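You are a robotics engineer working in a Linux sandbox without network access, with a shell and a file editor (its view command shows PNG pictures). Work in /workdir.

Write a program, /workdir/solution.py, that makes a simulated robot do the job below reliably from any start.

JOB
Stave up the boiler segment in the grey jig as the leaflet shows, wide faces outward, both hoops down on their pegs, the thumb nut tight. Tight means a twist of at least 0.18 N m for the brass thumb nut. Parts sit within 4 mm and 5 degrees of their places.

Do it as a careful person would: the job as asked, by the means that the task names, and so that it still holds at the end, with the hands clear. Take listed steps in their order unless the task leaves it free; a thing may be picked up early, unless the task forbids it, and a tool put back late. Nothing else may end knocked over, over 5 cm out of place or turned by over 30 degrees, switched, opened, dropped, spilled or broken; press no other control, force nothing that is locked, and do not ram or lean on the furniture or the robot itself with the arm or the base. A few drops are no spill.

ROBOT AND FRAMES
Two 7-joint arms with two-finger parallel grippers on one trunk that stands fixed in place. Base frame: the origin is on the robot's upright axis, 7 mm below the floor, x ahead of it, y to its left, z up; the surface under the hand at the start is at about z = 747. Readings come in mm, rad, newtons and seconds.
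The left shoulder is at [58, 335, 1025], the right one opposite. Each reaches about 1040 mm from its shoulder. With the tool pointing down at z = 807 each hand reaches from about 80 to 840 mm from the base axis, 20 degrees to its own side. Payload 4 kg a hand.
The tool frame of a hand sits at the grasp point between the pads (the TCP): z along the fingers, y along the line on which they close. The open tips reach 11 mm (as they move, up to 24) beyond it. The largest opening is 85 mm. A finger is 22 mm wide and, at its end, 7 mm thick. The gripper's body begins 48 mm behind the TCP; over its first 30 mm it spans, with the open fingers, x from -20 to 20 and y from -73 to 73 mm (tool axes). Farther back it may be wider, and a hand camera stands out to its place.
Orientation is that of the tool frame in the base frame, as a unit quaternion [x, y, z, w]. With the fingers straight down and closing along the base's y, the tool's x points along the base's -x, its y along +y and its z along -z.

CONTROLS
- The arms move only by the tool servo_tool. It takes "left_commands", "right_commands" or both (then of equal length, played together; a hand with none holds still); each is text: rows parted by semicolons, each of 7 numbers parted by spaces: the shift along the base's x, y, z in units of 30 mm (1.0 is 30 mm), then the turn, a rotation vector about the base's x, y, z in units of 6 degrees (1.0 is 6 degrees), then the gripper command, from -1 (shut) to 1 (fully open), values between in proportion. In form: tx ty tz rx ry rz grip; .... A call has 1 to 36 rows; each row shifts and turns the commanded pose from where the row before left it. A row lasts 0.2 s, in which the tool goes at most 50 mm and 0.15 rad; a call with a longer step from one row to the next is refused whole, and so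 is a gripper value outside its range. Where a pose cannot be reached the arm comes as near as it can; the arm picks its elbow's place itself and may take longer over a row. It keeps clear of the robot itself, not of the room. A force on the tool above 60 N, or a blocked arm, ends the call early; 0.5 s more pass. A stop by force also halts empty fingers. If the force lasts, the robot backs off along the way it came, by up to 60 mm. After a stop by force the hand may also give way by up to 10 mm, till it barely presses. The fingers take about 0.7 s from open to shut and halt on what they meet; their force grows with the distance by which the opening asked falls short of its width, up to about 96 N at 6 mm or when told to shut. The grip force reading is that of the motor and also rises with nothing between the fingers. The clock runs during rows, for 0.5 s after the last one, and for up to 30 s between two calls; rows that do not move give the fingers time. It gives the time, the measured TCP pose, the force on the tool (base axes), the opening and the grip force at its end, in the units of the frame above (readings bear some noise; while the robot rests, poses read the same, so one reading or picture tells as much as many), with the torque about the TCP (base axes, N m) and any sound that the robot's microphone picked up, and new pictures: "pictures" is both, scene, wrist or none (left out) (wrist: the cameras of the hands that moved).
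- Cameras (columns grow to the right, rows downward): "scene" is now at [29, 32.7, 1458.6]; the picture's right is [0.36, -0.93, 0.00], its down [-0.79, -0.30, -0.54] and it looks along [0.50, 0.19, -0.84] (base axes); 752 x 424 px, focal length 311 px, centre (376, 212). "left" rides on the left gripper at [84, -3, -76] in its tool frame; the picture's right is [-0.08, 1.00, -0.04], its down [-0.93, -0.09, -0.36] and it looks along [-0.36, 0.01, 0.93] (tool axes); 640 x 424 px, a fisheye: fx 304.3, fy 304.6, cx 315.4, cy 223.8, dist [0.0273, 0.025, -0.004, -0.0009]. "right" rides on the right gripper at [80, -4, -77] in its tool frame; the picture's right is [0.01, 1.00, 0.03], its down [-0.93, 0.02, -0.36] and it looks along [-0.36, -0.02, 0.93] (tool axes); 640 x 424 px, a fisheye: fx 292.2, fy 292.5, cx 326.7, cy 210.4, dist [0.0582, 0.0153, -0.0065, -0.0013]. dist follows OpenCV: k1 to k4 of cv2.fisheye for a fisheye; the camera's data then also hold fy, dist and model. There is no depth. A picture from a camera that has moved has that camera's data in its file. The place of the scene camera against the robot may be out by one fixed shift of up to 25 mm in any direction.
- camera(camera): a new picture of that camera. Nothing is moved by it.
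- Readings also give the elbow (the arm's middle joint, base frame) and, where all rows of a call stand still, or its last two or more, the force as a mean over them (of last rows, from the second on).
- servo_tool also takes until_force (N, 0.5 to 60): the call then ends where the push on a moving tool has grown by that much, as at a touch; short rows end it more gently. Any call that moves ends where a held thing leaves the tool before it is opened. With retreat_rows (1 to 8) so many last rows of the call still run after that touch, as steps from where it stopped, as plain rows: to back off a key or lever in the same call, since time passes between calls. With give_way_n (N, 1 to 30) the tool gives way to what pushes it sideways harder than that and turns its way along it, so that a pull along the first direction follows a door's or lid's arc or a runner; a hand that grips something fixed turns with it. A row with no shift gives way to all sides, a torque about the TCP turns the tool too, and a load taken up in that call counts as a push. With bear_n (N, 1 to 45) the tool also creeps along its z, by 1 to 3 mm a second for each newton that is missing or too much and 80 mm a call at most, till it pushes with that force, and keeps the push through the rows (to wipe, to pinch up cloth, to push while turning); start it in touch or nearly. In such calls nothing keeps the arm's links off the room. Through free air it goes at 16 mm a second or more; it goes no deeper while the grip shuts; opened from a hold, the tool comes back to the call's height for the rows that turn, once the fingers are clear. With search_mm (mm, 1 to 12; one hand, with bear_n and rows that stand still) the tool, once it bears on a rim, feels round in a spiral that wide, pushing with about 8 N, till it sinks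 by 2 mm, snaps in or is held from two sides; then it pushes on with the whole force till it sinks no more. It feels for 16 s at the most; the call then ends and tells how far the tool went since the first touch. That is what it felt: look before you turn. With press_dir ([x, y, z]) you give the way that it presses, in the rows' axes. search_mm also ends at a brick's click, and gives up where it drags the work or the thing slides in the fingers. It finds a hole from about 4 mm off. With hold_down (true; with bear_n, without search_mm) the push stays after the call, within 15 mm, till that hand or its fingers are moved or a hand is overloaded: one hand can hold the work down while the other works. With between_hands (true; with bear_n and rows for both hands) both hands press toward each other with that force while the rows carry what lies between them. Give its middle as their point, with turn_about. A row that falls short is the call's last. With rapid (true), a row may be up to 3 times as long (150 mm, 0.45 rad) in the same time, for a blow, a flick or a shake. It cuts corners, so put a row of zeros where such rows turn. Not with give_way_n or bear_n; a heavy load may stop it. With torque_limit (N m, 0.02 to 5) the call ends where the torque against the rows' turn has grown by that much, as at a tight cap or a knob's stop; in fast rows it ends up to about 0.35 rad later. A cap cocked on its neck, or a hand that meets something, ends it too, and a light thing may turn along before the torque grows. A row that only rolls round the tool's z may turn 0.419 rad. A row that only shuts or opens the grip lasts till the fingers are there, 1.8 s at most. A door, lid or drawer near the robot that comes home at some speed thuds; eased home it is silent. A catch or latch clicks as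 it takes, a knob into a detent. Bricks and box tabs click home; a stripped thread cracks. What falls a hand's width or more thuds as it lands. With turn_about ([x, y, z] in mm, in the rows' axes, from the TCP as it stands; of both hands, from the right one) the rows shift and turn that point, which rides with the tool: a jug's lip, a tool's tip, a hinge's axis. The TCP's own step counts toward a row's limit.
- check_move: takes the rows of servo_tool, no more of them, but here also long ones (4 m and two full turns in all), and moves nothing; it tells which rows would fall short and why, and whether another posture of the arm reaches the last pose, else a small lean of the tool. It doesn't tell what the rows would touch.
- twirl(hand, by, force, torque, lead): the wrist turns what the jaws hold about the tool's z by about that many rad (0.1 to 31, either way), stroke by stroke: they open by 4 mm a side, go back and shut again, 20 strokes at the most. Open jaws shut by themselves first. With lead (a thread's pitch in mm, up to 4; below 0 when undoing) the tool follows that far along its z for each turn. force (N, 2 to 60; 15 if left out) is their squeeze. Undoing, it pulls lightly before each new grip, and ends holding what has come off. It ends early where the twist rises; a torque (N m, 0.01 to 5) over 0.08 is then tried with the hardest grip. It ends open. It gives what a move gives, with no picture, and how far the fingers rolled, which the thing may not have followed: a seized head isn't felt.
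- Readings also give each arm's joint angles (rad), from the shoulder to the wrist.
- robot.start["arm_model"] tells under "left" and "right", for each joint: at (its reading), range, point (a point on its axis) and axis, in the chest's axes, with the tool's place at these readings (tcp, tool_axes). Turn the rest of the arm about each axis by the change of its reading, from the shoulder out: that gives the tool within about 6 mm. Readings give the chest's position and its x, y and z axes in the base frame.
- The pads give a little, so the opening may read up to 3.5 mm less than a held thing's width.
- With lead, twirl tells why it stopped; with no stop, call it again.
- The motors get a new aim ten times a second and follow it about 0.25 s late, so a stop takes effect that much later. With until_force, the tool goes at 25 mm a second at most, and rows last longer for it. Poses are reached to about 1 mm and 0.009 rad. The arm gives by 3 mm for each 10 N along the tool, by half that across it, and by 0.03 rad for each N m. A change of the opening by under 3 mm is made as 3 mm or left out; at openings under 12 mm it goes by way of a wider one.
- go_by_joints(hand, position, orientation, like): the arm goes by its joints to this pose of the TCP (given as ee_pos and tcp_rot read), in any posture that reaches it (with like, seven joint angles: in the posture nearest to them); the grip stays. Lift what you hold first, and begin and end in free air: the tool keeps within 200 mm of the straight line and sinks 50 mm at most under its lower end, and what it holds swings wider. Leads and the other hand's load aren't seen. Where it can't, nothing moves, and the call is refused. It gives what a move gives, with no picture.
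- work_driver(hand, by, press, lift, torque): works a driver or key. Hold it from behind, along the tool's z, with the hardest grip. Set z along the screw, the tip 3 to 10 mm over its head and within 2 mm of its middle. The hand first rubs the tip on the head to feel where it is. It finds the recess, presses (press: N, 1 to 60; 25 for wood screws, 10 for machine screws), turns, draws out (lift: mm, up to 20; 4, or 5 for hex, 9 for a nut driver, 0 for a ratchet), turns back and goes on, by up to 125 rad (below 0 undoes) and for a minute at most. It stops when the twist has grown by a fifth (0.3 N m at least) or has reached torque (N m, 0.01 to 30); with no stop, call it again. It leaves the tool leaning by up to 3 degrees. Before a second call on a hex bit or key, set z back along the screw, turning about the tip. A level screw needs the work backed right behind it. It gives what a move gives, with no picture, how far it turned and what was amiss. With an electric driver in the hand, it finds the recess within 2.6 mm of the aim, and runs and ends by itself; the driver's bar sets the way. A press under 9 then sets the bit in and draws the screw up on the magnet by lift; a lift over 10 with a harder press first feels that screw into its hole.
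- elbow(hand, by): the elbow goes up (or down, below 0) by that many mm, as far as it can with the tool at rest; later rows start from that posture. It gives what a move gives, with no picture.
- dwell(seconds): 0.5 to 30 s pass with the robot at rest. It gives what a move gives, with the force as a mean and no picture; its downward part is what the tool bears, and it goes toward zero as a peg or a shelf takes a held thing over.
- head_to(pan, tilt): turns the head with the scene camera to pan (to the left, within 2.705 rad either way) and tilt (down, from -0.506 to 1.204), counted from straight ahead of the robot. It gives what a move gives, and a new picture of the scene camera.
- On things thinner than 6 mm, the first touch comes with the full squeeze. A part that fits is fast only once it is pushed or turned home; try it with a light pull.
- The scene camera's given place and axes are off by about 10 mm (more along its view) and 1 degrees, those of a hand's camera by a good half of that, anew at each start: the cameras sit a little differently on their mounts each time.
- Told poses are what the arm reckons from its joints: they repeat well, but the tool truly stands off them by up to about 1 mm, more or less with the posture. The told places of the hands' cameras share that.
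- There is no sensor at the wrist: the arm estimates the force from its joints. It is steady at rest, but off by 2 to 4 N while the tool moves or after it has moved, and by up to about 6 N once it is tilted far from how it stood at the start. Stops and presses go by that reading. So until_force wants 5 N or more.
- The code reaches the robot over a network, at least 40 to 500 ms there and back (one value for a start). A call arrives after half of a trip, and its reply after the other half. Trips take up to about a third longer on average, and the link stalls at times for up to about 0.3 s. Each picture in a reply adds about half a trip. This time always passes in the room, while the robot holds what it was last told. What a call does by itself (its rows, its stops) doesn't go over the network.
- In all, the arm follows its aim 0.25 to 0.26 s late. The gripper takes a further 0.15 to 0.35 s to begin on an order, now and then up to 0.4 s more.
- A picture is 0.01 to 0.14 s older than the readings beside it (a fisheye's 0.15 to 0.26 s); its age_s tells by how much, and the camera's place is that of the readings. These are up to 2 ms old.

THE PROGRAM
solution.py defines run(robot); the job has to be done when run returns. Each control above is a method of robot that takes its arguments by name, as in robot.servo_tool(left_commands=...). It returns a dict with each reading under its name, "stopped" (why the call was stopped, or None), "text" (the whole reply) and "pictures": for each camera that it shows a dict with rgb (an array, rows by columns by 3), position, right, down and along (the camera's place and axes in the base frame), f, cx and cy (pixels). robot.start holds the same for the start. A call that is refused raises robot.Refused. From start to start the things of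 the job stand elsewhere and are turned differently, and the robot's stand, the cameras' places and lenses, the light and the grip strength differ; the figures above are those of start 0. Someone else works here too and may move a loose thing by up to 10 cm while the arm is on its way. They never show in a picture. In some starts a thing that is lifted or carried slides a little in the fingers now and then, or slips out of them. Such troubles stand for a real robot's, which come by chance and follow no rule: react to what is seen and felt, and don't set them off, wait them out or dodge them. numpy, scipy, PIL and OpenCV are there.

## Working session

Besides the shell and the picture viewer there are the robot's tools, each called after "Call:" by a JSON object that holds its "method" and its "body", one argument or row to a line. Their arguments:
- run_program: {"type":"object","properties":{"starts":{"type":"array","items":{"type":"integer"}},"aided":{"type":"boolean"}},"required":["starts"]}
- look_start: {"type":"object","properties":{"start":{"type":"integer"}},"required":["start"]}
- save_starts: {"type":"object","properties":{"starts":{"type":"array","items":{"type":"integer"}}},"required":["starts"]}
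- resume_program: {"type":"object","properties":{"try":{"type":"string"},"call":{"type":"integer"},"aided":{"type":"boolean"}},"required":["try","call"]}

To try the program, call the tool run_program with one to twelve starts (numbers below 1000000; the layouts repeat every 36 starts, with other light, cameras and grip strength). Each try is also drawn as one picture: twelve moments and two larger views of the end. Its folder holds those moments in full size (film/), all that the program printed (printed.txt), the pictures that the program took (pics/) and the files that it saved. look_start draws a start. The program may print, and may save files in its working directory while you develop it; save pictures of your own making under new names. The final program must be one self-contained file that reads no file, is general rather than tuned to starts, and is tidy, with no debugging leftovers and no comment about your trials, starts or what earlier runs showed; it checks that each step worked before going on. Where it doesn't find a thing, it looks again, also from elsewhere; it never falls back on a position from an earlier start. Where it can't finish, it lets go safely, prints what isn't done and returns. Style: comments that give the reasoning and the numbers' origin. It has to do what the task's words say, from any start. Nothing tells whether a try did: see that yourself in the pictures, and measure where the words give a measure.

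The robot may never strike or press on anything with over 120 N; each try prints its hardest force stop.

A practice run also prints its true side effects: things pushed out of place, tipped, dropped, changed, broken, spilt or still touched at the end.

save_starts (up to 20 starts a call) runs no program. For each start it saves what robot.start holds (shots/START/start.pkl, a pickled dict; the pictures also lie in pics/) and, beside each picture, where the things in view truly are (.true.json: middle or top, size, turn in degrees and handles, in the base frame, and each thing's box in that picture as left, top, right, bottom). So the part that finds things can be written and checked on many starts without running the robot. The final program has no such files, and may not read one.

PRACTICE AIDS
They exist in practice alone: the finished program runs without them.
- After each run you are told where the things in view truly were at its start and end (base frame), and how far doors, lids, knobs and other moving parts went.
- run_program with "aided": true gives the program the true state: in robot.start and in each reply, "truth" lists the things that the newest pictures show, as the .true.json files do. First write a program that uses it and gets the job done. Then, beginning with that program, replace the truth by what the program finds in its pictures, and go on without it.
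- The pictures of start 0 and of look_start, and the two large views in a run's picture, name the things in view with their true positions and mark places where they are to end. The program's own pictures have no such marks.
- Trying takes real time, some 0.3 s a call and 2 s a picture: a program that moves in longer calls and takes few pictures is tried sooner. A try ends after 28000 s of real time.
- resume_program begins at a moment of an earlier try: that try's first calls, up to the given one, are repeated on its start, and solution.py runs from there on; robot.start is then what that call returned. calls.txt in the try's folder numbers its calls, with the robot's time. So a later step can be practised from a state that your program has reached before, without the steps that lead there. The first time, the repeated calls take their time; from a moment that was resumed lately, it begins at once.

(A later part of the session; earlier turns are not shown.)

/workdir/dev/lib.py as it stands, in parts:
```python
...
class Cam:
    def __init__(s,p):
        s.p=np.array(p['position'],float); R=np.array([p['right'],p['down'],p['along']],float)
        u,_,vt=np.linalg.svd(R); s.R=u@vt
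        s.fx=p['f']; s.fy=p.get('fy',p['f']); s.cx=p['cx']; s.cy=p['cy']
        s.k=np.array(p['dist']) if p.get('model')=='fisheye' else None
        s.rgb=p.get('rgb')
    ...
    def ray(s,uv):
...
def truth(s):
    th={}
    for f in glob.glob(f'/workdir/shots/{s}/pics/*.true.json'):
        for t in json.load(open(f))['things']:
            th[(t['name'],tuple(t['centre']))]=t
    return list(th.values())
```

```bash
mkdir -p /workdir/src && cd /workdir/src && cat > 1_shapes.py <<'EOF'
"""Staves up the boiler segment in its jig, in the order of the leaflet.

Everything is found by matching the edges of simple solid models against the hand cameras' pictures.
The jig serves as the calibration target for the cameras and gives the size of the kit. Each part is
looked at again just before it is gripped, again in the hand over the jig, and once more in its place.

Lengths are in mm and angles in degrees unless said otherwise. A pose is a 4 x 4 matrix.
"""
import itertools

import cv2
import numpy as np
from scipy.spatial.transform import Rotation

X, Y, Z = np.eye(3)


class Failed(Exception):
    """A step did not work; the text says which."""


# ----------------------------------------------------------------------------------------------
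# Poses
# ----------------------------------------------------------------------------------------------

def frame(axes=np.eye(3), origin=(0, 0, 0)):
    pose = np.eye(4)
    pose[:3, :3], pose[:3, 3] = axes, origin
    return pose


def shift(vector):
    return frame(origin=vector)


def turn(vector, about=(0, 0, 0)):
    """The turn by a rotation vector in degrees, about a point."""
    axes = cv2.Rodrigues(np.radians(np.asarray(vector, float)))[0]
    return frame(axes, about - axes @ about)


def turn_between(start, end):
    """The rotation vector in degrees that takes one pose's axes to another's."""
    return Rotation.from_matrix(end[:3, :3] @ start[:3, :3].T).as_rotvec(degrees=True)


def inverse(pose):
    return frame(pose[:3, :3].T, -pose[:3, 3] @ pose[:3, :3])


def apply(pose, points):
    return np.asarray(points, float) @ pose[:3, :3].T + pose[:3, 3]


def norm(vectors):
    return np.sqrt(np.sum(np.square(vectors), axis=-1))


def unit(vectors):
    return vectors / (norm(vectors)[..., None] + 1e-12)


def heading(degrees):
    return np.array([np.cos(np.radians(degrees)), np.sin(np.radians(degrees)), 0.0])


def bearing(vector):
    return np.degrees(np.arctan2(vector[1], vector[0]))


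def wrap(degrees, period=360):
    return (degrees + period / 2) % period - period / 2


def angle(a, b):
    return np.degrees(np.arccos(np.clip(unit(a) @ unit(b), -1, 1)))


def swing(a, b):
    """The smallest rotation vector in degrees that takes direction a to direction b."""
    return unit(np.cross(a, b)) * angle(a, b)


# ----------------------------------------------------------------------------------------------
# Solid models
# ----------------------------------------------------------------------------------------------

def polygon(sides, apothem):
    """A regular polygon with a flat toward x."""
    angles = (np.arange(sides) + 0.5) * 2 * np.pi / sides
    return np.c_[np.cos(angles), np.sin(angles)] * apothem / np.cos(np.pi / sides)


def rectangle(half_x, half_y):
    return np.array([(-half_x, -half_y), (half_x, -half_y), (half_x, half_y), (-half_x, half_y)])


class Solid:
    """A prism along z. Its outline is a radius or a convex polygon; a hole has the same form."""

    def __init__(self, bottom, top, outline, hole=0.0, at=(0, 0)):
        self.bottom, self.top, self.hole, self.at = bottom, top, hole, np.array(at, float)
        self.radius = outline if np.isscalar(outline) else None
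        self.corners = polygon(24, outline * np.cos(np.pi / 24)) if self.radius else np.array(outline, float)
        self.sides = np.roll(self.corners, -1, 0) - self.corners
        self.normals = unit(np.c_[self.sides[:, 1], -self.sides[:, 0]])
        self.offsets = np.sum(self.normals * self.corners, 1)
        self.middle = np.r_[self.at, (bottom + top) / 2]
        self.extent = np.hypot(norm(self.corners).max(), (top - bottom) / 2)
        self.fixed_edges = np.vstack([self._rims(1.0), self._uprights(self.corners[:4 * (len(self.corners) == 4)])]
                                     + [self._rims(hole / (self.radius or self.offsets[0]))] * bool(hole))

    def _rims(self, factor):
        """Rows of point and tangent along the top and bottom rims; short edges are sampled closer."""
        if self.radius:
            angles = np.linspace(0, 2 * np.pi, int(10 + self.radius * factor), endpoint=False)
            points = np.c_[np.cos(angles), np.sin(angles)] * self.radius
            tangents = np.c_[-np.sin(angles), np.cos(angles)]
        else:
            counts = np.maximum(1, np.sqrt(norm(self.sides) * factor)).astype(int)
            along = np.concatenate([(np.arange(n) + 1) / (n + 1) for n in counts])[:, None]
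            tangents = np.repeat(self.sides, counts, 0)
            points = np.repeat(self.corners, counts, 0) + along * tangents
        level = np.ones(len(points))
        return np.vstack([np.c_[points * factor + self.at, level * z, unit(tangents), level * 0]
                          for z in (self.bottom, self.top)])

    def _uprights(self, feet):
        heights = np.linspace(self.bottom, self.top, int(3 + (self.top - self.bottom) / 7))[1:-1]
        return np.array([[*(foot + self.at), z, *Z] for foot in feet for z in heights]).reshape(-1, 6)

    def edges(self, eye):
        """The sharp edges, and for a round or many-sided solid its outline as seen from the eye."""
        if len(self.corners) == 4:
            return self.fixed_edges
        eye = eye[:2] - self.at
        rays = self.corners - eye
        spread = np.arctan2(rays[:, 0] * eye[1] - rays[:, 1] * eye[0], -rays @ eye)
        return np.vstack([self.fixed_edges, self._uprights(self.corners[[spread.argmin(), spread.argmax()]])])

    def hides(self, points, eye, skin):
        """Which points' lines of sight pass through the solid, less a skin of this thickness."""
        def span(room, rate):
            ratio = room / np.where(np.abs(rate) < 1e-9, 1e-9, rate)
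            return np.where(rate <= -1e-9, ratio, 0).max(1), np.where(rate > -1e-9, ratio, 1).min(1)

        sight = eye - points
        depth, rate = (points[:, :2] - self.at) @ self.normals.T, sight[:, :2] @ self.normals.T
        enter, leave = span(np.c_[self.offsets - depth, self.top - points[:, 2], points[:, 2] - self.bottom] - skin,
                            np.c_[rate, sight[:, 2], -sight[:, 2]])
        hidden = enter < leave
        if self.hole:
            hole_in, hole_out = span(self.hole + skin - depth, rate)
            hidden &= (enter < hole_in) | (leave > hole_out)
        return hidden

    def distance(self, points):
        """How far points lie outside the solid (negative inside)."""
        flat = points[..., :2] - self.at
        if len(self.corners) == 4:
            beyond = np.abs(flat) - np.abs(self.corners).max(0)
            across = norm(np.maximum(beyond, 0)) + np.minimum(beyond.max(-1), 0)
        else:
            radius = norm(flat)
            across = radius - norm(self.corners[0])
            if self.hole:
                across = np.maximum(across, self.hole - radius)
        along = np.maximum(points[..., 2] - self.top, self.bottom - points[..., 2])
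        return np.hypot(np.maximum(across, 0), np.maximum(along, 0)) + np.minimum(np.maximum(across, along), 0)


class Shape:
    """A kind of thing. It looks the same again after a turn by `period` about its z (0: it is round)."""

    def __init__(self, name, period, solids):
        self.name, self.period, self.solids = name, period, solids
        self.hull = np.vstack([solid.fixed_edges[:, :3] for solid in solids]
                              + [[*(corner + solid.at), z] for solid in solids
                                 for corner in solid.corners for z in (solid.bottom, solid.top)])
        self.height = self.hull[:, 2].max()
        self.middle = Z * (self.height + self.hull[:, 2].min()) / 2
        self.extent = norm(self.hull - self.middle).max()


# The kit at its nominal size, as measured with calibrated close-up pictures. Origins lie at the
# middle of the underside; the jig's lies on top of its plate, with x toward a tall peg.
PLATE, RING_TOP, POST_TOP, STUD_TOP = 12.6, 15.8, 96.9, 115.8
PEG_CIRCLE, SHORT_PEG, TALL_PEG = 65.0, 28.2, 54.6
DISC_TOP = 11.6
JIG = Shape("jig", 180, [
    Solid(-PLATE, 0, rectangle(76.7, 76.7)), Solid(0, RING_TOP, polygon(12, 52.8), hole=44.6),
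    Solid(0, POST_TOP, 7.44), Solid(POST_TOP, STUD_TOP, 3.9),
    *(Solid(0, TALL_PEG, 4.53, at=(side * PEG_CIRCLE, 0)) for side in (1, -1)),
    *(Solid(0, SHORT_PEG, 4.53, at=(0, side * PEG_CIRCLE)) for side in (1, -1))])
FORMER = Shape("former", 0, [Solid(0.5, DISC_TOP - 0.8, 38.3, hole=7.94), Solid(DISC_TOP, 24.5, 13.85, hole=7.94)])
SLEEVE = Shape("sleeve", 0, [Solid(0, 51.0, 12.2, hole=7.96)])
NUT = Shape("thumb nut", 0, [Solid(0, 16.4, 15.6, hole=3.8)])
HOOP = Shape("hoop", 180, [Solid(0, 13.0, polygon(12, 50.4), hole=44.8),
                           *(Solid(0, 13.0, rectangle(12.6, 7.2), at=(side * 60.7, 0)) for side in (1, -1))])
# The wide face of a stave looks toward its -y.
STAVE = Shape("stave", 360, [Solid(0, 87.0, [(-11.35, -2.38), (11.35, -2.38), (10.05, 2.38), (-10.05, 2.38)])])
RACK = Shape("rack", 180, [Solid(0, 14.7, rectangle(54.6, 33.8))])
SLOTS = [np.array([33.95 * column, 20.75 * row, 3.9]) for row in (-1, 1) for column in (-1, 0, 1)]
FULL_RACK = Shape("rack", 180, RACK.solids + [Solid(z, z + STAVE.height, rectangle(11, 2.38), at=(x, y))
                                              for x, y, z in SLOTS])
STICK = Shape("wax stick", 0, [Solid(0, 45.0, 5.0)])


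class Thing:
    """A shape at a pose. `size` is its scale against the nominal shape."""

    def __init__(self, shape, pose, size=1.0):
        self.shape, self.pose, self.size = shape, pose, size
        self.support = 0.0

    def at(self, pose):
        return Thing(self.shape, pose, self.size)

    def world(self, points):
        return apply(self.pose, np.asarray(points) * self.size)

    def local(self, points):
        return (points - self.pose[:3, 3]) @ self.pose[:3, :3] / self.size

    @property
    def origin(self):
        return self.pose[:3, 3]

    @property
    def axis(self):
        return self.pose[:3, 2]

    @property
    def middle(self):
        return self.world(self.shape.middle)

    def hides(self, points, eye, skin=0.15):
        points, eye = self.local(points), self.local(eye)
        sight = unit(eye - points)
        hidden = np.zeros(len(points), bool)
        for solid in self.shape.solids:
            away = solid.middle - eye
            near = ~hidden & (away @ away - (sight @ away) ** 2 < solid.extent ** 2)
            if near.any():
                hidden[near] = solid.hides(points[near], eye, skin)
        return hidden

    def edges(self, eye, others=()):
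        """Points and tangents of the edges that can be seen from the eye."""
        rows = np.vstack([solid.edges(self.local(eye)) for solid in self.shape.solids])
        points, tangents = self.world(rows[:, :3]), rows[:, 3:] @ self.pose[:3, :3].T
        for thing in [self, *(other for other in others if other is not self)]:
            seen = ~thing.hides(points, eye)
            points, tangents = points[seen], tangents[seen]
        return points, tangents

    def distance(self, points):
        points = self.local(points)
        return self.size * np.min([solid.distance(points) for solid in self.shape.solids], axis=0)


def fingertip(opening):
    """How far the tips reach beyond the TCP: they swing on links of 57.5 mm, from 11 mm when open."""
    return np.sqrt(57.5 ** 2 - (opening / 2 - 5.5) ** 2) - 34.0


def finger_balls(opening):
    """Both fingers as rows of centre and radius in the tool frame: pads of 22 x 7 mm, then the links."""
    tip, half = fingertip(opening), opening / 2
    balls = [(x, half + 3.5, tip - back, 3.6) for x in (-8, -4, 0, 4, 8) for back in (3, 8, 14, 20, 26, 32)]
    balls += [(x, half + out, tip - back, radius) for x in (-6, 6) for out, back, radius
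              in ((7, 24, 5), (8, 33, 6), (9, 44, 8), (18, 47, 8), (26, 52, 8))]
    balls += [(x, (half + 26) * (1 - part) + 60 * part, (tip - 52) * (1 - part) - 72 * part, 10)
              for x in (-8, 8) for part in (0.3, 0.65, 1)]
    balls += [(x, (half + 9) * (1 - part) + 14 * part, (tip - 44) * (1 - part) - 77 * part, 8)
              for x in (-12, 12) for part in (0.2, 0.45, 0.7)]
    return np.vstack([balls, np.array(balls) * (1, -1, 1, 1)])


# Behind the fingers: the palm, the wrist, the camera on its bracket, and the plug opposite to it.
BODY_BALLS = np.array([(0, 0, -95, 40), (0, 0, -135, 46), (0, 0, -185, 50), (0, 0, -245, 50), (0, 0, -309, 60),
                       (86, 0, -86, 24), (62, 0, -112, 22), (50, 0, -160, 36), (-55, 0, -110, 22)], float)


EOF
cat > 2_vision.py <<'EOF'
# ----------------------------------------------------------------------------------------------
# Seeing
# ----------------------------------------------------------------------------------------------

def sample(image, pixels, how=cv2.INTER_LINEAR):
    pixels = pixels.astype(np.float32)
    return cv2.remap(image, pixels[..., 0], pixels[..., 1], how)


class Offset:
    """A small correction to a camera's told pose, in the camera's own frame."""

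    def __init__(self):
        self.pose = np.eye(4)


class View:
    """One picture with its camera. `mount` is shared by a camera's views, `drift` is this view's own."""

    def __init__(self, picture, mount, tool=None, opening=None):
        left, _, right = np.linalg.svd(np.array([picture[key] for key in ("right", "down", "along")]).T)
        self.told = frame(left @ right, picture["position"])
        self.mount, self.drift, self.tool = mount, Offset(), tool
        self.focal = np.array([picture["f"], picture.get("fy", picture["f"])])
        self.centre = np.array([picture["cx"], picture["cy"]])
        self.bend = picture.get("dist") if picture.get("model") == "fisheye" else None
        self.rgb = np.array(picture["rgb"], np.uint8)
        self.clear = self._clear_part(opening)

    def _clear_part(self, opening):
        """The pixels that show the room: not the border, the fisheye's dark rim or the own fingers."""
        rows, columns = np.indices(self.rgb.shape[:2])
        clear = np.zeros(rows.shape, np.uint8)
        clear[4:-4, 4:-4] = 1
        if self.tool is not None:
            clear[np.hypot(columns - self.centre[0], rows - self.centre[1]) > 305] = 0
            balls = finger_balls(opening)
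            centres = apply(self.tool, balls[:, :3])
            radii = self.focal[0] * balls[:, 3] / norm(centres - self.eye) + 2
            for pixel, radius in zip(self.project(centres), radii):
                cv2.circle(clear, tuple(np.rint(pixel).astype(int).tolist()), int(radius), 0, -1)
        return clear

    @property
    def pose(self):
        return self.told @ self.mount.pose @ self.drift.pose

    @property
    def eye(self):
        return self.pose[:3, 3]

    def project(self, points):
        seen = apply(inverse(self.pose), points)
        if self.bend is None:
            return self.centre + self.focal * seen[..., :2] / np.maximum(seen[..., 2:], 1e-3)
        off_axis = norm(seen[..., :2]) + 1e-9
        theta = np.arctan2(off_axis, seen[..., 2])
        bent = theta * np.polyval([*self.bend[::-1], 1], np.minimum(theta, 1.4) ** 2)
        return self.centre + self.focal * seen[..., :2] * (bent / off_axis)[..., None]

    def shows(self, points):
        return sample(self.clear, self.project(np.atleast_2d(points))[None], cv2.INTER_NEAREST)[0] > 0

    def edge_map(self, blur):
        """Per pixel: the doubled angle of the edge there as a vector of length 0 to 1, and 1 if clear.

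        Each edge is scaled by its own contrast, so that light and colours hardly matter."""
        image = cv2.GaussianBlur(self.rgb.astype(np.float32), (0, 0), 0.8)
        dx, dy = (cv2.Scharr(image, -1, *order) / 32 for order in ((1, 0), (0, 1)))
        xx, xy, yy = (np.einsum("ijk,ijk->ij", a, b) for a, b in ((dx, dx), (dx, dy), (dy, dy)))
        grain = 4 * np.median((xx + yy)[self.clear > 0]) + 4
        contrast = cv2.dilate(xx + yy, np.ones((3, 3))) + grain
        edges = np.dstack([xx - yy, 2 * xy]) * (self.clear / contrast)[..., None]
        edges = cv2.GaussianBlur(edges, (0, 0), blur) * np.hypot(1, blur / 0.8)
        return np.dstack([edges / np.maximum(1, norm(edges))[..., None], self.clear]).astype(np.float32)

    def nearest_edges(self, pixels, normals, reach):
        """Along each normal: how far off the best edge within reach lies, and its weight from 0 to 1."""
        steps = np.arange(-reach - 1, reach + 1.01, 0.5)
        lines = pixels[:, None] + normals[:, None] * steps[:, None]
        image = cv2.GaussianBlur(self.rgb.astype(np.float32), (0, 0), 0.5)
        along = normals[:, None, ::-1] * (-1, 1)
        profile = np.mean([sample(image, lines + along * aside, cv2.INTER_CUBIC)
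                           for aside in (-1.5, -0.5, 0.5, 1.5)], axis=0)
        slope = norm(profile[:, 2:] - profile[:, :-2])
        before, here, after = slope[:, :-2], slope[:, 1:-1], slope[:, 2:]
        merit = np.sqrt(here) * (here > before) * (here >= after) * np.exp(-0.7 * (steps[2:-2] / reach) ** 2)
        best = np.arange(len(pixels)), merit.argmax(1)
        vertex = 0.25 * (before - after)[best] / np.minimum((before - 2 * here + after)[best], -1e-6)
        # Grain alone makes slopes of about 4 grey levels a pixel.
        weight = np.clip((here[best] - 4) / 8, 0, 1) * (merit[best] > 0)
        return steps[2:-2][best[1]] + np.clip(vertex, -0.5, 0.5), weight

    def match(self, thing, others, reach):
        """Pairs the thing's visible edge points with edges of the picture.

        Returns the points, how many pixels each moves across its edge per mm, the misses and the weights."""
        points, tangents = thing.edges(self.eye, others)
        if len(points):
            keep = self.shows(points) & (np.abs(np.sum(tangents * unit(points - self.eye), 1)) < 0.99)
            points, tangents = points[keep], tangents[keep]
        if not len(points):
            return points, points, np.zeros(0), np.zeros(0)
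        pixels = self.project(points)
        rates = (self.project(points[:, None] + 0.01 * np.eye(3)) - pixels[:, None]) / 0.01
        normals = unit(np.einsum("ij,ijk->ik", tangents, rates))[:, ::-1] * (-1, 1)
        return (points, np.einsum("ijk,ik->ij", rates, normals), *self.nearest_edges(pixels, normals, reach))


class Freedom:
    """Lets a fit move a Thing or an Offset. `spread` is the doubt about its present pose: shifts and
    turns along the axes of `basis` (a camera's own for an Offset), then the relative size."""

    def __init__(self, target, shifts, turns, basis=None, size=0.0):
        self.target, self.basis = target, basis
        self.spread = np.r_[np.broadcast_to(shifts, 3), np.radians(np.broadcast_to(turns, 3)), size]
        if basis is None and isinstance(target, Thing):
            self.basis = shift(target.middle)

    def effect(self, thing, view, points, rates):
        """Pixels that the matched points move for one spread of each freedom."""
        if self.target is thing:
            basis, sign = self.basis, 1
        elif self.target is view.mount or self.target is view.drift:
            basis, sign = view.pose, -1
        else:
            return np.zeros((len(points), 7))
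        moments = np.cross(points - basis[:3, 3], rates)
        growth = np.sum((points - thing.origin) * rates, 1)
        return sign * np.c_[rates @ basis[:3, :3], moments @ basis[:3, :3], growth] * self.spread

    def move(self, step):
        step = step * self.spread
        change = shift(step[:3]) @ turn(np.degrees(step[3:6]))
        if self.basis is None:
            self.target.pose = self.target.pose @ change
        else:
            self.target.pose = self.basis @ change @ inverse(self.basis) @ self.target.pose
            self.target.size *= 1 + step[6]


def fit(things, views, freedoms, others=(), reaches=(4, 3, 2, 1.5)):
    """Moves what is free until the things' edges lie on the pictures' edges (robust least squares).

    Leaves in each thing's `support` the share of its visible edge points that found an edge."""
    moved = np.zeros(7 * len(freedoms))
    for reach in reaches:
        matches = [(thing, view, *view.match(thing, [*things, *others], reach)) for thing in things for view in views]
        effects = np.vstack([np.hstack([freedom.effect(*match[:4]) for freedom in freedoms]) for match in matches])
        misses, weights = (np.concatenate([match[column] for match in matches]) for column in (4, 5))
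        step = np.zeros_like(moved)
        for tolerance in reach * (0.2 + 0.5 ** np.arange(1, 8)):
            weighted = effects.T * (2 * weights / (1 + ((misses - effects @ step) / tolerance) ** 2))
            step = np.linalg.solve(weighted @ effects + np.eye(len(step)), weighted @ misses - moved)
        moved += step
        for freedom, part in zip(freedoms, step.reshape(-1, 7)):
            freedom.move(part)
    hits = weights * (np.abs(misses - effects @ step) < 0.8)
    for thing in things:
        own = np.concatenate([np.full(len(match[2]), match[0] is thing) for match in matches])
        thing.support = hits[own].sum() / max(own.sum(), 12)


def drifts(views):
    """The arm's told pose is true to about half a mm, differently in each posture."""
    return [Freedom(view.drift, 0.4, 0.06) for view in views]


class EdgeSpace:
    """What several views say about edges over a patch of the bench, level by level.

    A cell holds a quadratic form whose value for a direction tells how well an edge in that direction,
    through that cell, agrees with the pictures. A shape is then tried at every cell at once."""

    PAIRS = ([0, 1, 2, 0, 0, 1], [0, 1, 2, 1, 2, 2])

    def __init__(self, views, patch, half, cell):
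        self.views, self.patch, self.cell, self.levels = views, patch, cell, {}
        self.xs, self.ys = (np.arange(-side, side + cell, cell) for side in np.broadcast_to(half, 2))
        self.maps = [view.edge_map(max(0.6, 0.6 * cell * view.focal[0] / (view.eye[2] - patch[2, 3])))
                     for view in views]

    def level(self, index):
        if index not in self.levels:
            cells = np.dstack(np.broadcast_arrays(self.xs[None], self.ys[:, None], index * self.cell))
            total, count = 0, 0
            first, second = self.PAIRS
            for view, edge_map in zip(self.views, self.maps):
                seen = sample(edge_map, view.project(apply(self.patch, cells)))
                camera = inverse(self.patch) @ view.pose
                rays = unit(cells - camera[:3, 3]).astype(np.float32)
                right, down, along = camera[:3, :3].T.astype(np.float32)
                # The picture's right and down, carried from the optical axis over to each ray.
                carry = (rays + along) / (1.001 + rays @ along)[..., None]
                right, down = (axis - carry * (rays @ axis)[..., None] for axis in (right, down))
                cosine, sine = seen[..., :1], seen[..., 1:2]
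                total = total + (down[..., first] * (cosine * down - sine * right)[..., second]
                                 - right[..., first] * (cosine * right + sine * down)[..., second])
                count = count + seen[..., 2:]
            self.levels[index] = total / np.maximum(count, min(2, len(self.views)))
        return self.levels[index]

    def scores(self, thing):
        """How well the thing, posed over the patch's origin in its frame, fits when shifted to each cell."""
        eyes = [thing.middle + 300 * Z + 130 * heading(way) for way in (30, 150, 270)]
        points, tangents = (np.vstack(part) for part in zip(*(thing.edges(eye) for eye in eyes)))
        forms = tangents[:, self.PAIRS[0]] * tangents[:, self.PAIRS[1]] * (1, 1, 1, 2, 2, 2)
        cells, owner = np.unique(np.rint(points / self.cell).astype(int), axis=0, return_inverse=True)
        weights = np.zeros((len(cells), 6), np.float32)
        # From above an upright edge is seen much shortened, and counts that much less.
        np.add.at(weights, owner.ravel(), forms / np.sum(1 - 0.75 * tangents[:, 2] ** 2))
        rim = np.abs(cells[:, :2]).max()
        rows, columns = len(self.ys) - 2 * rim, len(self.xs) - 2 * rim
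        total = sum(self.level(z)[rim + y:rim + y + rows, rim + x:rim + x + columns] @ weight
                    for (x, y, z), weight in zip(cells, weights))
        return np.pad(total, rim)

    def search(self, thing, poses, count):
        """The best few places for the thing in any of these poses, as new things with their score."""
        found = []
        for pose in poses:
            scores = self.scores(thing.at(pose))
            peaks = np.argwhere((scores == cv2.dilate(scores, np.ones((9, 9)))) & (scores > 0.05))
            for row, column in peaks[np.argsort(-scores[tuple(peaks.T)])[:count]]:
                found.append(thing.at(self.patch @ shift((self.xs[column], self.ys[row], 0)) @ pose))
                found[-1].support = scores[row, column]
        best = []
        for guess in sorted(found, key=lambda guess: -guess.support):
            if len(best) < count and all(norm(guess.middle - other.middle) > 4 * self.cell for other in best):
                best.append(guess)
        return best


EOF
cd /workdir/dev && cat > build.py <<'EOF'
import glob,sys
src=''.join(open(f).read() for f in sorted(glob.glob('/workdir/src/[0-9]*.py'))).rstrip()+'\n'
open('/workdir/dev/sol.py','w').write(src)
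for f in sys.argv[1:]:
    if f!='final': src+='\n\n'+open('/workdir/dev/'+f+'.py').read()
if sys.argv[1:]: open('/workdir/solution.py','w').write(src)
EOF
python3 build.py && cat > t_jig.py <<'EOF'
from sol import *
import pickle,time,sys
from lib import truth
np.set_printoptions(suppress=True,precision=2,linewidth=200)
for k in range(int(sys.argv[1]),int(sys.argv[2])):
    s=pickle.load(open(f'../shots/{k}/start.pkl','rb'))
    t=[x for x in truth(k) if 'stave' in x['name']]
    if k==0: print(t[0])
    c=np.mean([x['centre'] for x in t],0); T=c[2]-t[0]['size'][2]/2-3.9
    t0=time.time(); out=[]
    for h in ('left','right'):
        tool=frame(Rotation.from_quat(s[h+'_tcp_rot']).as_matrix(),s[h+'_ee_pos'])
        v=View(s['pictures'][h],Offset(),tool,85)
        sp=EdgeSpace([v],shift((560,0,750)),(360,480),5)
        g=sp.search(Thing(JIG,np.eye(4),1.02),[turn(Z*a) for a in range(0,180,10)],3)
        sc=[x.support for x in g]
        for x in g: fit([x],[v],[Freedom(x,(8,8,15),(0.3,0.3,6))],reaches=(5,4,3,2,1.5))
        b=max(g,key=lambda x:x.support)
        out.append(f"{np.array(sc)} {np.array([x.support for x in g])} {(b.origin-[c[0],c[1],T+12.6]).round()} {wrap(bearing(b.pose[:3,0])+90,180)-90:.0f}")
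    print(k,len(t),*out,round(time.time()-t0,1))
EOF
python3 t_jig.py 0 4
```

```text
{'name': 'bevelled stave', 'centre': [668.0, 243.0, 794.0], 'size': [23.0, 5.0, 87.0], 'yaw': -130.0, 'tilt': 0, 'foot_top_z': [751.0, 838.0], 'box': [325, 289, 343, 331]}
0 12 [0.41 0.25 0.19] [0.94 0.31 0.15] [10. -1. -3.] -130 [0.37 0.33 0.2 ] [0.9  0.27 0.16] [ 19.  -6. -11.] -130 1.0
1 12 [0.36 0.21 0.17] [0.83 0.3  0.1 ] [  6. -12.  -3.] -131 [0.3  0.3  0.23] [0.69 0.24 0.1 ] [14.  7. -9.] -130 0.9
2 12 [0.41 0.21 0.2 ] [0.9  0.31 0.21] [-6.  1.  4.] -142 [0.36 0.27 0.24] [0.87 0.23 0.22] [  0. -13.   6.] -142 0.9
3 12 [0.37 0.25 0.23] [0.93 0.26 0.19] [ 7. -3. -4.] -94 [0.41 0.26 0.24] [0.9  0.26 0.17] [  6.   6. -11.] -94 1.0
```

```bash
cd /workdir/dev && python3 t_jig.py 4 36
```

```text
4 12 [0.38 0.19 0.18] [0.88 0.17 0.15] [  7. -10.   2.] -141 [0.43 0.3  0.24] [0.83 0.17 0.26] [-5. -8. -2.] -140 1.0
5 12 [0.4  0.25 0.24] [0.92 0.33 0.32] [11. -0. 13.] -139 [0.37 0.33 0.25] [0.29 0.91 0.31] [-11.  -8.  26.] -138 0.9
6 12 [0.24 0.2  0.14] [0.89 0.23 0.21] [-5.  8.  8.] -134 [0.35 0.35 0.17] [0.83 0.27 0.23] [-1. -9.  8.] -133 0.9
7 12 [0.37 0.19 0.19] [0.8  0.16 0.25] [ 6. -0.  7.] -128 [0.33 0.24 0.22] [0.8  0.13 0.24] [ -1. -17.   7.] -128 0.9
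8 12 [0.37 0.19 0.18] [0.86 0.21 0.09] [ 14. -11. -16.] -133 [0.32 0.3  0.18] [0.39 0.14 0.09] [  5. -10.  -6.] -133 0.9
9 12 [0.39 0.24 0.16] [0.86 0.27 0.14] [ 16.  -8. -14.] -140 [0.41 0.3  0.22] [0.9  0.29 0.23] [  4. -10.   0.] -141 0.9
10 12 [0.34 0.19 0.17] [0.78 0.19 0.11] [ 9. -3. -4.] -134 [0.37 0.3  0.16] [0.81 0.16 0.16] [ 10. -11.  -4.] -135 0.9
11 12 [0.36 0.24 0.2 ] [0.8  0.15 0.17] [  8. -11.   7.] -132 [0.34 0.25 0.23] [0.84 0.34 0.19] [  9.  -8. -11.] -133 1.0
12 12 [0.36 0.23 0.18] [0.78 0.13 0.21] [-8. -2. 20.] -136 [0.35 0.31 0.25] [0.32 0.51 0.3 ] [ -0. -11.  16.] -134 1.0
13 12 [0.36 0.2  0.19] [0.9  0.13 0.25] [  9. -18. -14.] -137 [0.41 0.29 0.2 ] [0.82 0.26 0.12] [ 16.  -7. -23.] -137 0.9
14 12 [0.35 0.21 0.18] [0.93 0.15 0.23] [  8. -16.  -3.] -136 [0.34 0.29 0.16] [0.95 0.27 0.17] [10. -2. -9.] -136 1.0
15 12 [0.35 0.2  0.18] [0.87 0.15 0.28] [ 13.  -9. -27.] -140 [0.38 0.33 0.2 ] [0.82 0.31 0.06] [ 3. -6.  1.] -139 0.9
16 12 [0.35 0.25 0.25] [0.9  0.31 0.34] [-0. -1. 17.] -136 [0.36 0.32 0.29] [0.27 0.87 0.25] [ -4. -11.  16.] -136 1.0
17 12 [0.38 0.2  0.2 ] [0.87 0.17 0.12] [ 22. -17.  -2.] -133 [0.36 0.31 0.25] [0.86 0.27 0.2 ] [16. -5. -8.] -133 0.9
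18 12 [0.38 0.22 0.18] [0.92 0.28 0.29] [-6. -8. 11.] -142 [0.43 0.33 0.18] [0.83 0.24 0.21] [ 5. -8.  3.] -142 0.9
19 12 [0.38 0.22 0.21] [0.82 0.2  0.16] [ 4.  1. 20.] -132 [0.39 0.31 0.2 ] [0.94 0.29 0.3 ] [ 8. -6. 11.] -132 0.9
20 12 [0.36 0.19 0.19] [0.92 0.31 0.12] [ 10. -13.   0.] -134 [0.32 0.23 0.22] [0.3  0.8  0.21] [-2. -8.  8.] -133 0.9
21 12 [0.33 0.31 0.25] [0.95 0.28 0.3 ] [  7. -11.  -3.] -95 [0.42 0.32 0.24] [0.92 0.25 0.22] [ 7. -0. -7.] -95 0.9
22 12 [0.39 0.22 0.21] [0.9  0.26 0.29] [ 17. -13. -18.] -131 [0.37 0.29 0.16] [0.92 0.25 0.31] [ 19.  -8. -15.] -131 0.9
23 12 [0.34 0.21 0.18] [0.9  0.14 0.11] [-5. -7. 12.] -137 [0.37 0.35 0.19] [0.91 0.22 0.22] [ -5. -18.  13.] -136 1.0
24 12 [0.3  0.2  0.17] [0.89 0.22 0.11] [ 4.  3. 10.] -129 [0.3  0.3  0.21] [0.24 0.9  0.16] [ 10. -16.   4.] -130 0.9
25 12 [0.36 0.19 0.17] [0.88 0.31 0.27] [9. 2. 7.] -135 [0.35 0.33 0.19] [0.83 0.31 0.2 ] [ -4. -13.   7.] -136 0.9
26 12 [0.37 0.19 0.18] [0.82 0.21 0.3 ] [-7. -2.  6.] -129 [0.32 0.31 0.2 ] [0.9  0.27 0.22] [  1. -14.  10.] -129 0.9
27 12 [0.37 0.21 0.19] [0.87 0.3  0.14] [ 12. -13.  -0.] -140 [0.38 0.32 0.22] [0.89 0.22 0.14] [ -5. -12.   3.] -140 0.9
28 12 [0.38 0.21 0.18] [0.91 0.17 0.34] [ 0. -3. 15.] -93 [0.39 0.22 0.21] [0.88 0.14 0.2 ] [-6.  4. 14.] -93 0.9
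29 12 [0.38 0.22 0.19] [0.88 0.25 0.16] [ 18. -15. -13.] -131 [0.32 0.25 0.2 ] [0.78 0.2  0.11] [ 22.  -4. -12.] -132 0.9
30 12 [0.33 0.23 0.21] [0.7  0.13 0.23] [ 5. -5. -5.] -133 [0.34 0.28 0.26] [0.29 0.81 0.19] [ -6. -13.  20.] -133 0.9
31 12 [0.42 0.3  0.26] [0.8  0.3  0.31] [10.  4.  8.] -175 [0.39 0.24 0.22] [0.88 0.25 0.29] [ 5. -6. -5.] -86 0.9
32 12 [0.4 0.2 0.2] [0.85 0.09 0.28] [  8. -19.   3.] -139 [0.37 0.33 0.19] [0.88 0.27 0.27] [  4. -12.  -8.] -140 0.9
33 12 [0.37 0.22 0.15] [0.89 0.26 0.23] [12. -7. -7.] -93 [0.36 0.27 0.18] [0.92 0.28 0.15] [  7.   6. -15.] -93 0.9
34 12 [0.38 0.22 0.18] [0.92 0.3  0.26] [  7. -11.  -7.] -136 [0.38 0.32 0.18] [0.91 0.27 0.15] [ 5. -7. -8.] -136 0.9
35 12 [0.35 0.22 0.16] [0.91 0.17 0.31] [-12.  -7.  19.] -134 [0.32 0.32 0.23] [0.26 0.91 0.16] [-3. -2. 21.] -134 0.9
```

```bash
cd /workdir/src && cat > 3_arm.py <<'EOF'
# ----------------------------------------------------------------------------------------------
# Moving
# ----------------------------------------------------------------------------------------------

DOWN = frame(np.diag([-1.0, 1.0, -1.0]))
# Link lengths from the robot's arm model. The stretched arm reaches 735 mm to the wrist.
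UPPER_ARM, FOREARM, HAND = 420.8, 314.4, 309.4
REACH = 724.0
# A row may go 50 mm and 0.15 rad.
ROW_MM, ROW_DEGREES = 45.0, 8.3
OPEN, SHUT = 85.0, 0.0


def pointing(yaw, lean=(0, 0, 0)):
    """The tool pointing down, turned about the upright and then leant by a rotation vector."""
    return turn(lean) @ turn(Z * yaw) @ DOWN


def yaw_and_lean(tool):
    lean = swing(-Z, tool[:3, 2])
    return bearing(-(turn(-lean) @ tool)[:3, 0]), lean


def between(start, end, part):
    return frame((turn(turn_between(start, end) * part) @ start)[:3, :3],
                 start[:3, 3] + part * (end[:3, 3] - start[:3, 3]))


def ramp(value, begin, limit):
    """A cost that is 0 before `begin`, grows to 1 at `limit` and is infinite past it."""
    part = (value - begin) / (limit - begin)
    return np.where(part > 1, np.inf, np.maximum(part, 0) ** 2)


class Link:
    """The robot, with its newest reply."""

    def __init__(self, robot):
        self.robot, self.reply = robot, robot.start

    def call(self, control, **arguments):
        try:
            reply = getattr(self.robot, control)(**arguments)
        except self.robot.Refused as refusal:
            raise Failed(f"{control} was refused: {refusal}") from refusal
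        self.reply = {**self.reply, **reply}
        return reply


class Arm:
    """One arm with its gripper and camera. Rows are steps, so it keeps track of the commanded pose."""

    def __init__(self, link, side):
        self.link, self.side = link, side
        self.outward = 1 if side == "left" else -1
        self.shoulder = np.array(link.reply["chest position"]) + (59, 335 * self.outward, 0)
        self.aim, self.opening = self.tool, self.width
        self.mount = Offset()
        # What the hand holds, and that thing's pose in the tool frame.
        self.load, self.held = None, None

    def reading(self, name):
        return np.array(self.link.reply[f"{self.side}_{name}"], float)

    @property
    def tool(self):
        return frame(Rotation.from_quat(self.reading("tcp_rot")).as_matrix(), self.reading("ee_pos"))

    @property
    def width(self):
        return float(self.reading("gripper_width"))

    def posture(self, tools):
        """For tool poses: the wrist, its distance from the shoulder, its bend and its roll.

        The arm keeps its elbow about 30 degrees outward of straight up."""
        wrists = tools[..., :3, 3] - HAND * tools[..., :3, 2]
        stretch = norm(wrists - self.shoulder)
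        line, length = unit(wrists - self.shoulder), np.clip(stretch, 150, UPPER_ARM + FOREARM - 1)[..., None]
        along = (UPPER_ARM ** 2 - FOREARM ** 2 + length ** 2) / (2 * length)
        up = unit(Z - line * line[..., 2:])
        aside = (0.87 * up + 0.5 * self.outward * np.cross(up, line)) * np.sqrt(np.abs(UPPER_ARM ** 2 - along ** 2))
        forearm = np.einsum("...i,...ij->...j", unit(line * (length - along) - aside), tools[..., :3, :3])
        bend = np.degrees(np.arccos(np.clip(forearm[..., 2], -1, 1)))
        return wrists, stretch, bend, np.degrees(np.arctan2(forearm[..., 1], forearm[..., 0]))

    def strain(self, tools):
        """How near tool poses come to the arm's limits; infinite where it cannot take them.

        The wrist bends by 117 and rolls by 175 degrees at most; the margins allow for another elbow."""
        wrists, stretch, bend, roll = self.posture(tools)
        return (ramp(stretch, 660, REACH) + ramp(stretch, 400, 310) + ramp(wrists[..., 0], 300, 190)
                + ramp(bend, 100, 113) + ramp(bend, 40, 20) + ramp(np.abs(roll), 115, 155))

    def follow(self, path, step=ROW_MM, rest=0, **options):
        """Goes through the tool poses at `step` mm a row, then rests for some rows.

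        Returns whether the move ran to its end."""
        rows, poses = [], [self.aim]
        for goal in path:
            start = poses[-1]
            move, twist = goal[:3, 3] - start[:3, 3], turn_between(start, goal)
            count = int(max(norm(move) / step, norm(twist) / min(ROW_DEGREES, step / 2))) + 1
            rows += [np.r_[move / 30, twist / 6] / count] * count
            poses += [between(start, goal, (index + 1) / count) for index in range(count)]
        rows += [np.zeros(6)] * rest
        poses += poses[-1:] * rest
        for first in range(0, len(rows), 36):
            text = ";".join(" ".join(f"{value:.5f}" for value in (*row, self.opening / 42.5 - 1))
                            for row in rows[first:first + 36])
            reply = self.link.call("servo_tool", **{self.side + "_commands": text}, **options)
            if reply["stopped"] or "the commanded pose" in reply["text"]:
                self._take_up_aim(reply["text"], poses[first:first + 37])
                return False
            self.aim = poses[first:first + 37][-1]
        return True

    def _take_up_aim(self, text, poses):
        """After a touch the commanded pose stays on the rows' line; after other stops it is the measured one."""
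        self.aim = self.tool
        if "on the row" in text:
            here, stops = self.tool[:3, 3], []
            for start, end in itertools.pairwise(poses):
                line = end[:3, 3] - start[:3, 3]
                stops.append(between(start, end, np.clip((here - start[:3, 3]) @ line / (line @ line + 1e-9), -1, 1)))
            self.aim = min(stops, key=lambda stop: norm(stop[:3, 3] - here))

    def go(self, tool, step=ROW_MM, **options):
        return self.follow([tool], step, **options)

    def nudge(self, vector, step=ROW_MM, **options):
        return self.go(shift(vector) @ self.aim, step, **options)

    def grip(self, opening):
        self.opening = opening
        self.follow([], rest=1)

    def view(self, fresh=True):
        reply = self.link.call("camera", camera=self.side) if fresh else self.link.robot.start
        return View(reply["pictures"][self.side], self.mount, self.tool, self.width)


EOF
cat > 4_bench.py <<'EOF'
class Bench:
    """The two arms and what they know about the things on the bench."""

    def __init__(self, robot):
        self.link = Link(robot)
        self.arms = [Arm(self.link, side) for side in ("left", "right")]
        self.jig = None
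        self.things = []

    @property
    def size(self):
        return self.jig.size

    @property
    def top(self):
        """The bench top under the jig: x to the right, y toward the leaflet."""
        return shift(self.jig.origin - Z * PLATE * self.size) @ turn(Z * bearing(self.jig.pose[:3, 0]))

    @property
    def level(self):
        return self.jig.origin[2] - PLATE * self.size

    def all(self, shape):
        return [thing for thing in self.things if thing.shape is shape]

    # Free movement -----------------------------------------------------------------------------

    def clearance(self, tools, balls, ignore=()):
        """For each tool pose, the least room between these balls on the tool and the known things."""
        centres = np.einsum("nij,kj->nki", tools[:, :3, :3], balls[:, :3]) + tools[:, None, :3, 3]
        room = np.full(centres.shape[:2], 100.0)
        for thing in self.things:
            if thing not in ignore:
                near = norm(centres - thing.middle) < thing.shape.extent * thing.size + balls[:, 3] + 30
                room[near] = np.minimum(room[near], thing.distance(centres[near]))
        return np.minimum((room - balls[:, 3]).min(1), 30)

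    def trespass(self, tools, opening):
        """How far the hand reaches behind the kit, where the leaflet stands and leans back."""
        balls, tools = np.vstack([finger_balls(opening), BODY_BALLS]), inverse(self.top) @ tools
        centres = np.einsum("nij,kj->nki", tools[:, :3, :3], balls[:, :3]) + tools[:, None, :3, 3]
        return np.maximum((centres[..., 1] + balls[:, 3] - 0.25 * centres[..., 2]).max(1) - 180, 0)

    def bulk(self, arm):
        """The hand and its load as balls in the tool frame."""
        balls = [finger_balls(arm.width), finger_balls(max(arm.opening, arm.width * bool(arm.load))), BODY_BALLS]
        if arm.load:
            hull = arm.load.at(arm.held).world(arm.load.shape.hull[::2])
            balls.append(np.c_[hull, np.zeros(len(hull))])
        return np.vstack(balls)

    def route(self, arm, start, end):
        """Tool poses that go up, across and down, as low as clears everything.

        Where the arm is too short the tool leans toward the shoulder, about its lowest point."""
        balls = self.bulk(arm)

        def fitted(tool, height):
            for _ in range(60):
                centres = apply(tool, balls[:, :3])
                lowest = np.argmin(centres[:, 2] - balls[:, 3])
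                rise = Z * max(0, height - centres[lowest, 2] + balls[lowest, 3])
                tool, pivot = shift(rise) @ tool, centres[lowest] + rise
                wrist, stretch, _, _ = arm.posture(tool)
                if stretch < REACH + 3:
                    break
                tool = turn(unit(np.cross(wrist - pivot, arm.shoulder - pivot)) * (stretch - REACH - 2.5) / 7, pivot) @ tool
            return tool

        def climb(tool, height):
            rise = height - np.min(apply(tool, balls[:, :3])[:, 2] - balls[:, 3])
            return [fitted(tool, level) for level in np.linspace(height - rise, height, int(max(rise, 0) / 35) + 2)[1:]]

        (first_yaw, first_lean), (last_yaw, last_lean) = yaw_and_lean(start), yaw_and_lean(end)
        short_way = wrap(last_yaw - first_yaw)
        line = end[:3, 3] - start[:3, 3]
        for yaw in (short_way, short_way - np.copysign(360, short_way)):
            count = int(max(norm(line) / 42, np.hypot(yaw, norm(last_lean - first_lean)) / 7.5)) + 1
            straight = [shift(start[:3, 3] + part * line)
                        @ pointing(first_yaw + part * yaw, first_lean + part * (last_lean - first_lean))
                        for part in np.arange(1, count + 1) / count]
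            # Just over the staves, just over the stud, and well over all.
            for height in self.level + np.array([112, 143, 175]) * self.size:
                across = [fitted(tool, height) for tool in straight]
                path = climb(start, height) + across + climb(end, height)[-2::-1] + [end]
                if np.abs(np.diff(arm.posture(np.array([start] + path))[3])).max() > 180:
                    break
                dense = [between(a, b, part) for a, b in itertools.pairwise([fitted(start, height)] + across)
                         for part in (0.25, 0.5, 0.75, 1)]
                if self.clearance(np.array(dense), balls, [arm.load]).min() > 10:
                    return [b for a, b in itertools.pairwise([start] + path) if not np.allclose(a, b, atol=1e-6)]
        raise Failed(f"the {arm.side} arm has no way to where it is wanted")

    def travel(self, arm, tool, opening=None):
        """Takes one hand to a pose in free air, with the other one out of the way."""
        for other in self.arms:
            if other is not arm:
                self.park(other)
        self.move(arm, tool, opening)

    def move(self, arm, tool, opening=None):
        if opening is not None:
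            arm.opening = opening
        if not arm.follow(self.route(arm, arm.aim, tool), rest=1):
            raise Failed(f"the {arm.side} arm was stopped on its way")

    def park(self, arm):
        """Beside the trunk and high, with the camera to the outside."""
        home = shift(arm.shoulder + (250, 80 * arm.outward, 40)) @ pointing(-90 * arm.outward)
        if norm(arm.aim[:3, 3] - home[:3, 3]) > 20:
            self.move(arm, home)

    # Looking -----------------------------------------------------------------------------------

    def viewpoint(self, target, distance, arms, unlike=()):
        """The arm and tool pose that best show a point, from another side than the views in `unlike`."""
        leans = [np.zeros(3)] + [heading(way) * lean for way in range(0, 360, 45) for lean in (15, 30)]
        # The camera sits at (82, 0, -76) on the tool; 12 degrees toward the fingers its view is still free.
        stand_off = shift(-np.array([82, 0, -76]) - distance * np.array([-0.21, 0, 0.98]))
        tools = np.array([shift(target) @ pointing(yaw, lean) @ stand_off for yaw in range(0, 360, 30) for lean in leans])
        tools[:, 2, 3] = np.maximum(tools[:, 2, 3], self.level + 135 * self.size)
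        sights = unit(tools[:, :3] @ (82, 0, -76, 1) - target)
        costs = (ramp(self.clearance(tools, np.vstack([finger_balls(OPEN), BODY_BALLS])), 25, 15)
                 + self.trespass(tools, OPEN) / 5 + 4 * (1 - sights[:, 2]))
        for view in unlike:
            costs += 3 * np.exp(-(norm(sights - unit(view.eye - target)) / 0.45) ** 2)
        options = []
        for arm in arms:
            effort = np.abs(arm.posture(tools)[3] - arm.posture(arm.aim)[3]) / 200
            total = costs + arm.strain(tools) + effort + norm(tools[:, :3, 3] - arm.aim[:3, 3]) / 600
            options.append((total.min(), arm, tools[total.argmin()]))
        cost, arm, tool = min(options, key=lambda option: option[0])
        if not np.isfinite(cost):
            raise Failed("no hand can look at a place on the bench")
        return arm, tool

    def look_at(self, target, distance=220, unlike=()):
        arm, tool = self.viewpoint(target, distance, [arm for arm in self.arms if not arm.load], unlike)
        self.travel(arm, tool, OPEN)
        return arm.view()

    def first_views(self):
        """Pictures to find the jig in: those at the start, then with the hands moved about."""
        for arm in self.arms:
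            yield arm.view(fresh=False)
        for step in ((60, 40, 0), (-160, 40, 0)):
            for arm in self.arms:
                arm.nudge(np.array(step) * (1, arm.outward, 1), rest=2)
                yield arm.view()

    def find_jig(self):
        for view in self.first_views():
            # All that the arms can reach ahead, at the height of a work bench.
            space = EdgeSpace([view], shift((560, 0, 750)), (360, 480), 5)
            guesses = space.search(Thing(JIG, np.eye(4)), [turn(Z * yaw) for yaw in range(0, 180, 10)], 3)
            guesses += [guess.at(guess.pose @ turn(Z * 90)) for guess in guesses]
            for guess in guesses * 2:
                fit([guess], [view], [Freedom(guess, (8, 8, 15), (0, 0, 6))], reaches=(5, 3, 1.5))
            self.jig = max(guesses, key=lambda guess: guess.support)
            if self.jig.support > 0.65:
                self.things = [self.jig]
                self.face_jig()
                return
        raise Failed("the jig was not found")

    def face_jig(self):
        """The jig looks the same after half a turn; its y is to point away from the robot."""
        if self.jig.pose[:2, 1] @ self.jig.origin[:2] < 0:
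            self.jig.pose = self.jig.pose @ turn(Z * 180)

    def calibration_poses(self, arm):
        """Views of the jig spread over the wrist's roll, leaning by turns, in the order nearest at hand."""
        stand_off = shift(-np.array([82, 0, -76]) - 235 * np.array([-0.21, 0, 0.98]))
        leans = np.array([heading(way) * lean for way in range(0, 360, 30) for lean in (10, 25)])
        tools = np.array([shift(self.jig.origin + 15 * Z) @ pointing(yaw, lean) @ stand_off
                          for yaw in range(0, 360, 15) for lean in leans])
        costs = (arm.strain(tools) + self.trespass(tools, OPEN) / 5 + ramp(tools[:, 2, 3] - self.level, 170, 155))
        rolls, chosen = arm.posture(tools)[3], []
        for roll in np.array([120, 60, 0, -60, -120]) * np.sign(arm.posture(arm.aim)[3] + 1e-6):
            chosen.append(tools[np.argmin(costs + ((rolls - roll) / 25) ** 2)])
            costs = costs + 2 * np.exp(-(norm(tools[:, :3, 2] - chosen[-1][:3, 2]) / 0.45) ** 2)
        return chosen

    def calibrate(self):
        """Finds the jig's pose and size together with how the two cameras truly sit on the hands.

        Their told places are about 5 mm off, and the fits here are ten times finer than that."""
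        views = []
        for arm in self.arms:
            for tool in self.calibration_poses(arm):
                self.travel(arm, tool, OPEN)
                view = arm.view()
                if self.lock_on(view):
                    views.append(view)
        if min(sum(view.mount is arm.mount for view in views) for arm in self.arms) < 3:
            raise Failed("the jig was not seen well enough to calibrate the cameras")
        # Each view now carries its whole error as drift; share that out to the jig and the mounts.
        rows = np.vstack([np.hstack([-np.eye(3)] + [view.told[:3, :3] * (view.mount is arm.mount) for arm in self.arms])
                          for view in views])
        errors = np.concatenate([view.eye - view.told[:3, 3] for view in views])
        shares = np.linalg.solve(rows.T @ rows + 1e-3 * np.eye(9), rows.T @ errors)
        self.jig.pose = shift(shares[:3]) @ self.jig.pose
        for arm, share in zip(self.arms, shares[3:].reshape(2, 3)):
            for view in views:
                if view.mount is arm.mount:
                    view.drift.pose = inverse(view.told @ shift(share)) @ shift(shares[:3]) @ view.pose
            arm.mount.pose = shift(share)
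        return views

    def lock_on(self, view):
        return True


EOF
cat > 9_run.py <<'EOF'
def run(robot):
    bench = Bench(robot)
    bench.find_jig()
    bench.calibrate()
    for x, y in ((170, -90), (170, 110), (-170, -90), (-170, 110)):
        bench.look_at(apply(bench.top, (x, y, 0)), 290)
EOF
cd ../dev && cat > hooks.py <<'EOF'
# ---- development hooks ----
import time as _time, traceback as _tb, pickle as _pk, sys as _sys
np.set_printoptions(suppress=True, precision=2, linewidth=220)
def log(*a):
    with open('log.txt', 'a') as f: print(*a, file=f)
_KNOWN = ('time_s', 'left_', 'right_', 'chest', 'head pan', 'left joints allow', 'right joints allow')
_call0 = Link.call; _N = [0]; _META = {}
def _call(self, control, **k):
    _N[0] += 1
    r = _call0(self, control, **k)
    side = k.get('hand') or k.get('camera') or ('left' if 'left_commands' in k else 'right')
    ex = [l.replace('the force on the tool changed by as much as was asked', 'touch').split('; the commanded pose now lies')[0] for l in r['text'].split('\n') if l and not l.startswith(_KNOWN)]
    names = [f.name for f in _tb.extract_stack()[:-1] if f.name not in ('follow', 'go', 'nudge', 'call', 'wrapped', 'move')][-2:]
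    q = self.reply
    if side in ('left', 'right'):
        _META[_N[0]] = {key: q[key] for key in q if key.startswith(side)}
        log('#%d' % _N[0], q['time_s'], side[0], control[:5], '/'.join(names), q[side + '_ee_pos'], 'F', q[side + '_contact_force'], 'w', q[side + '_gripper_width'], q[side + '_finger_force'], 'j', np.round(q[side + '_joint angles'], 1).tolist(), *([] if control == 'camera' else ex))
    return r
Link.call = _call
_run0 = run
def run(robot):
    t = _time.process_time()
    try: _run0(robot)
    except Exception: log(_tb.format_exc()); print(_tb.format_exc()[-300:])
    _pk.dump(_META, open('meta.pkl', 'wb')); log('cpu', _time.process_time() - t)
EOF
python3 build.py hooks
```

```text
(no output)
```

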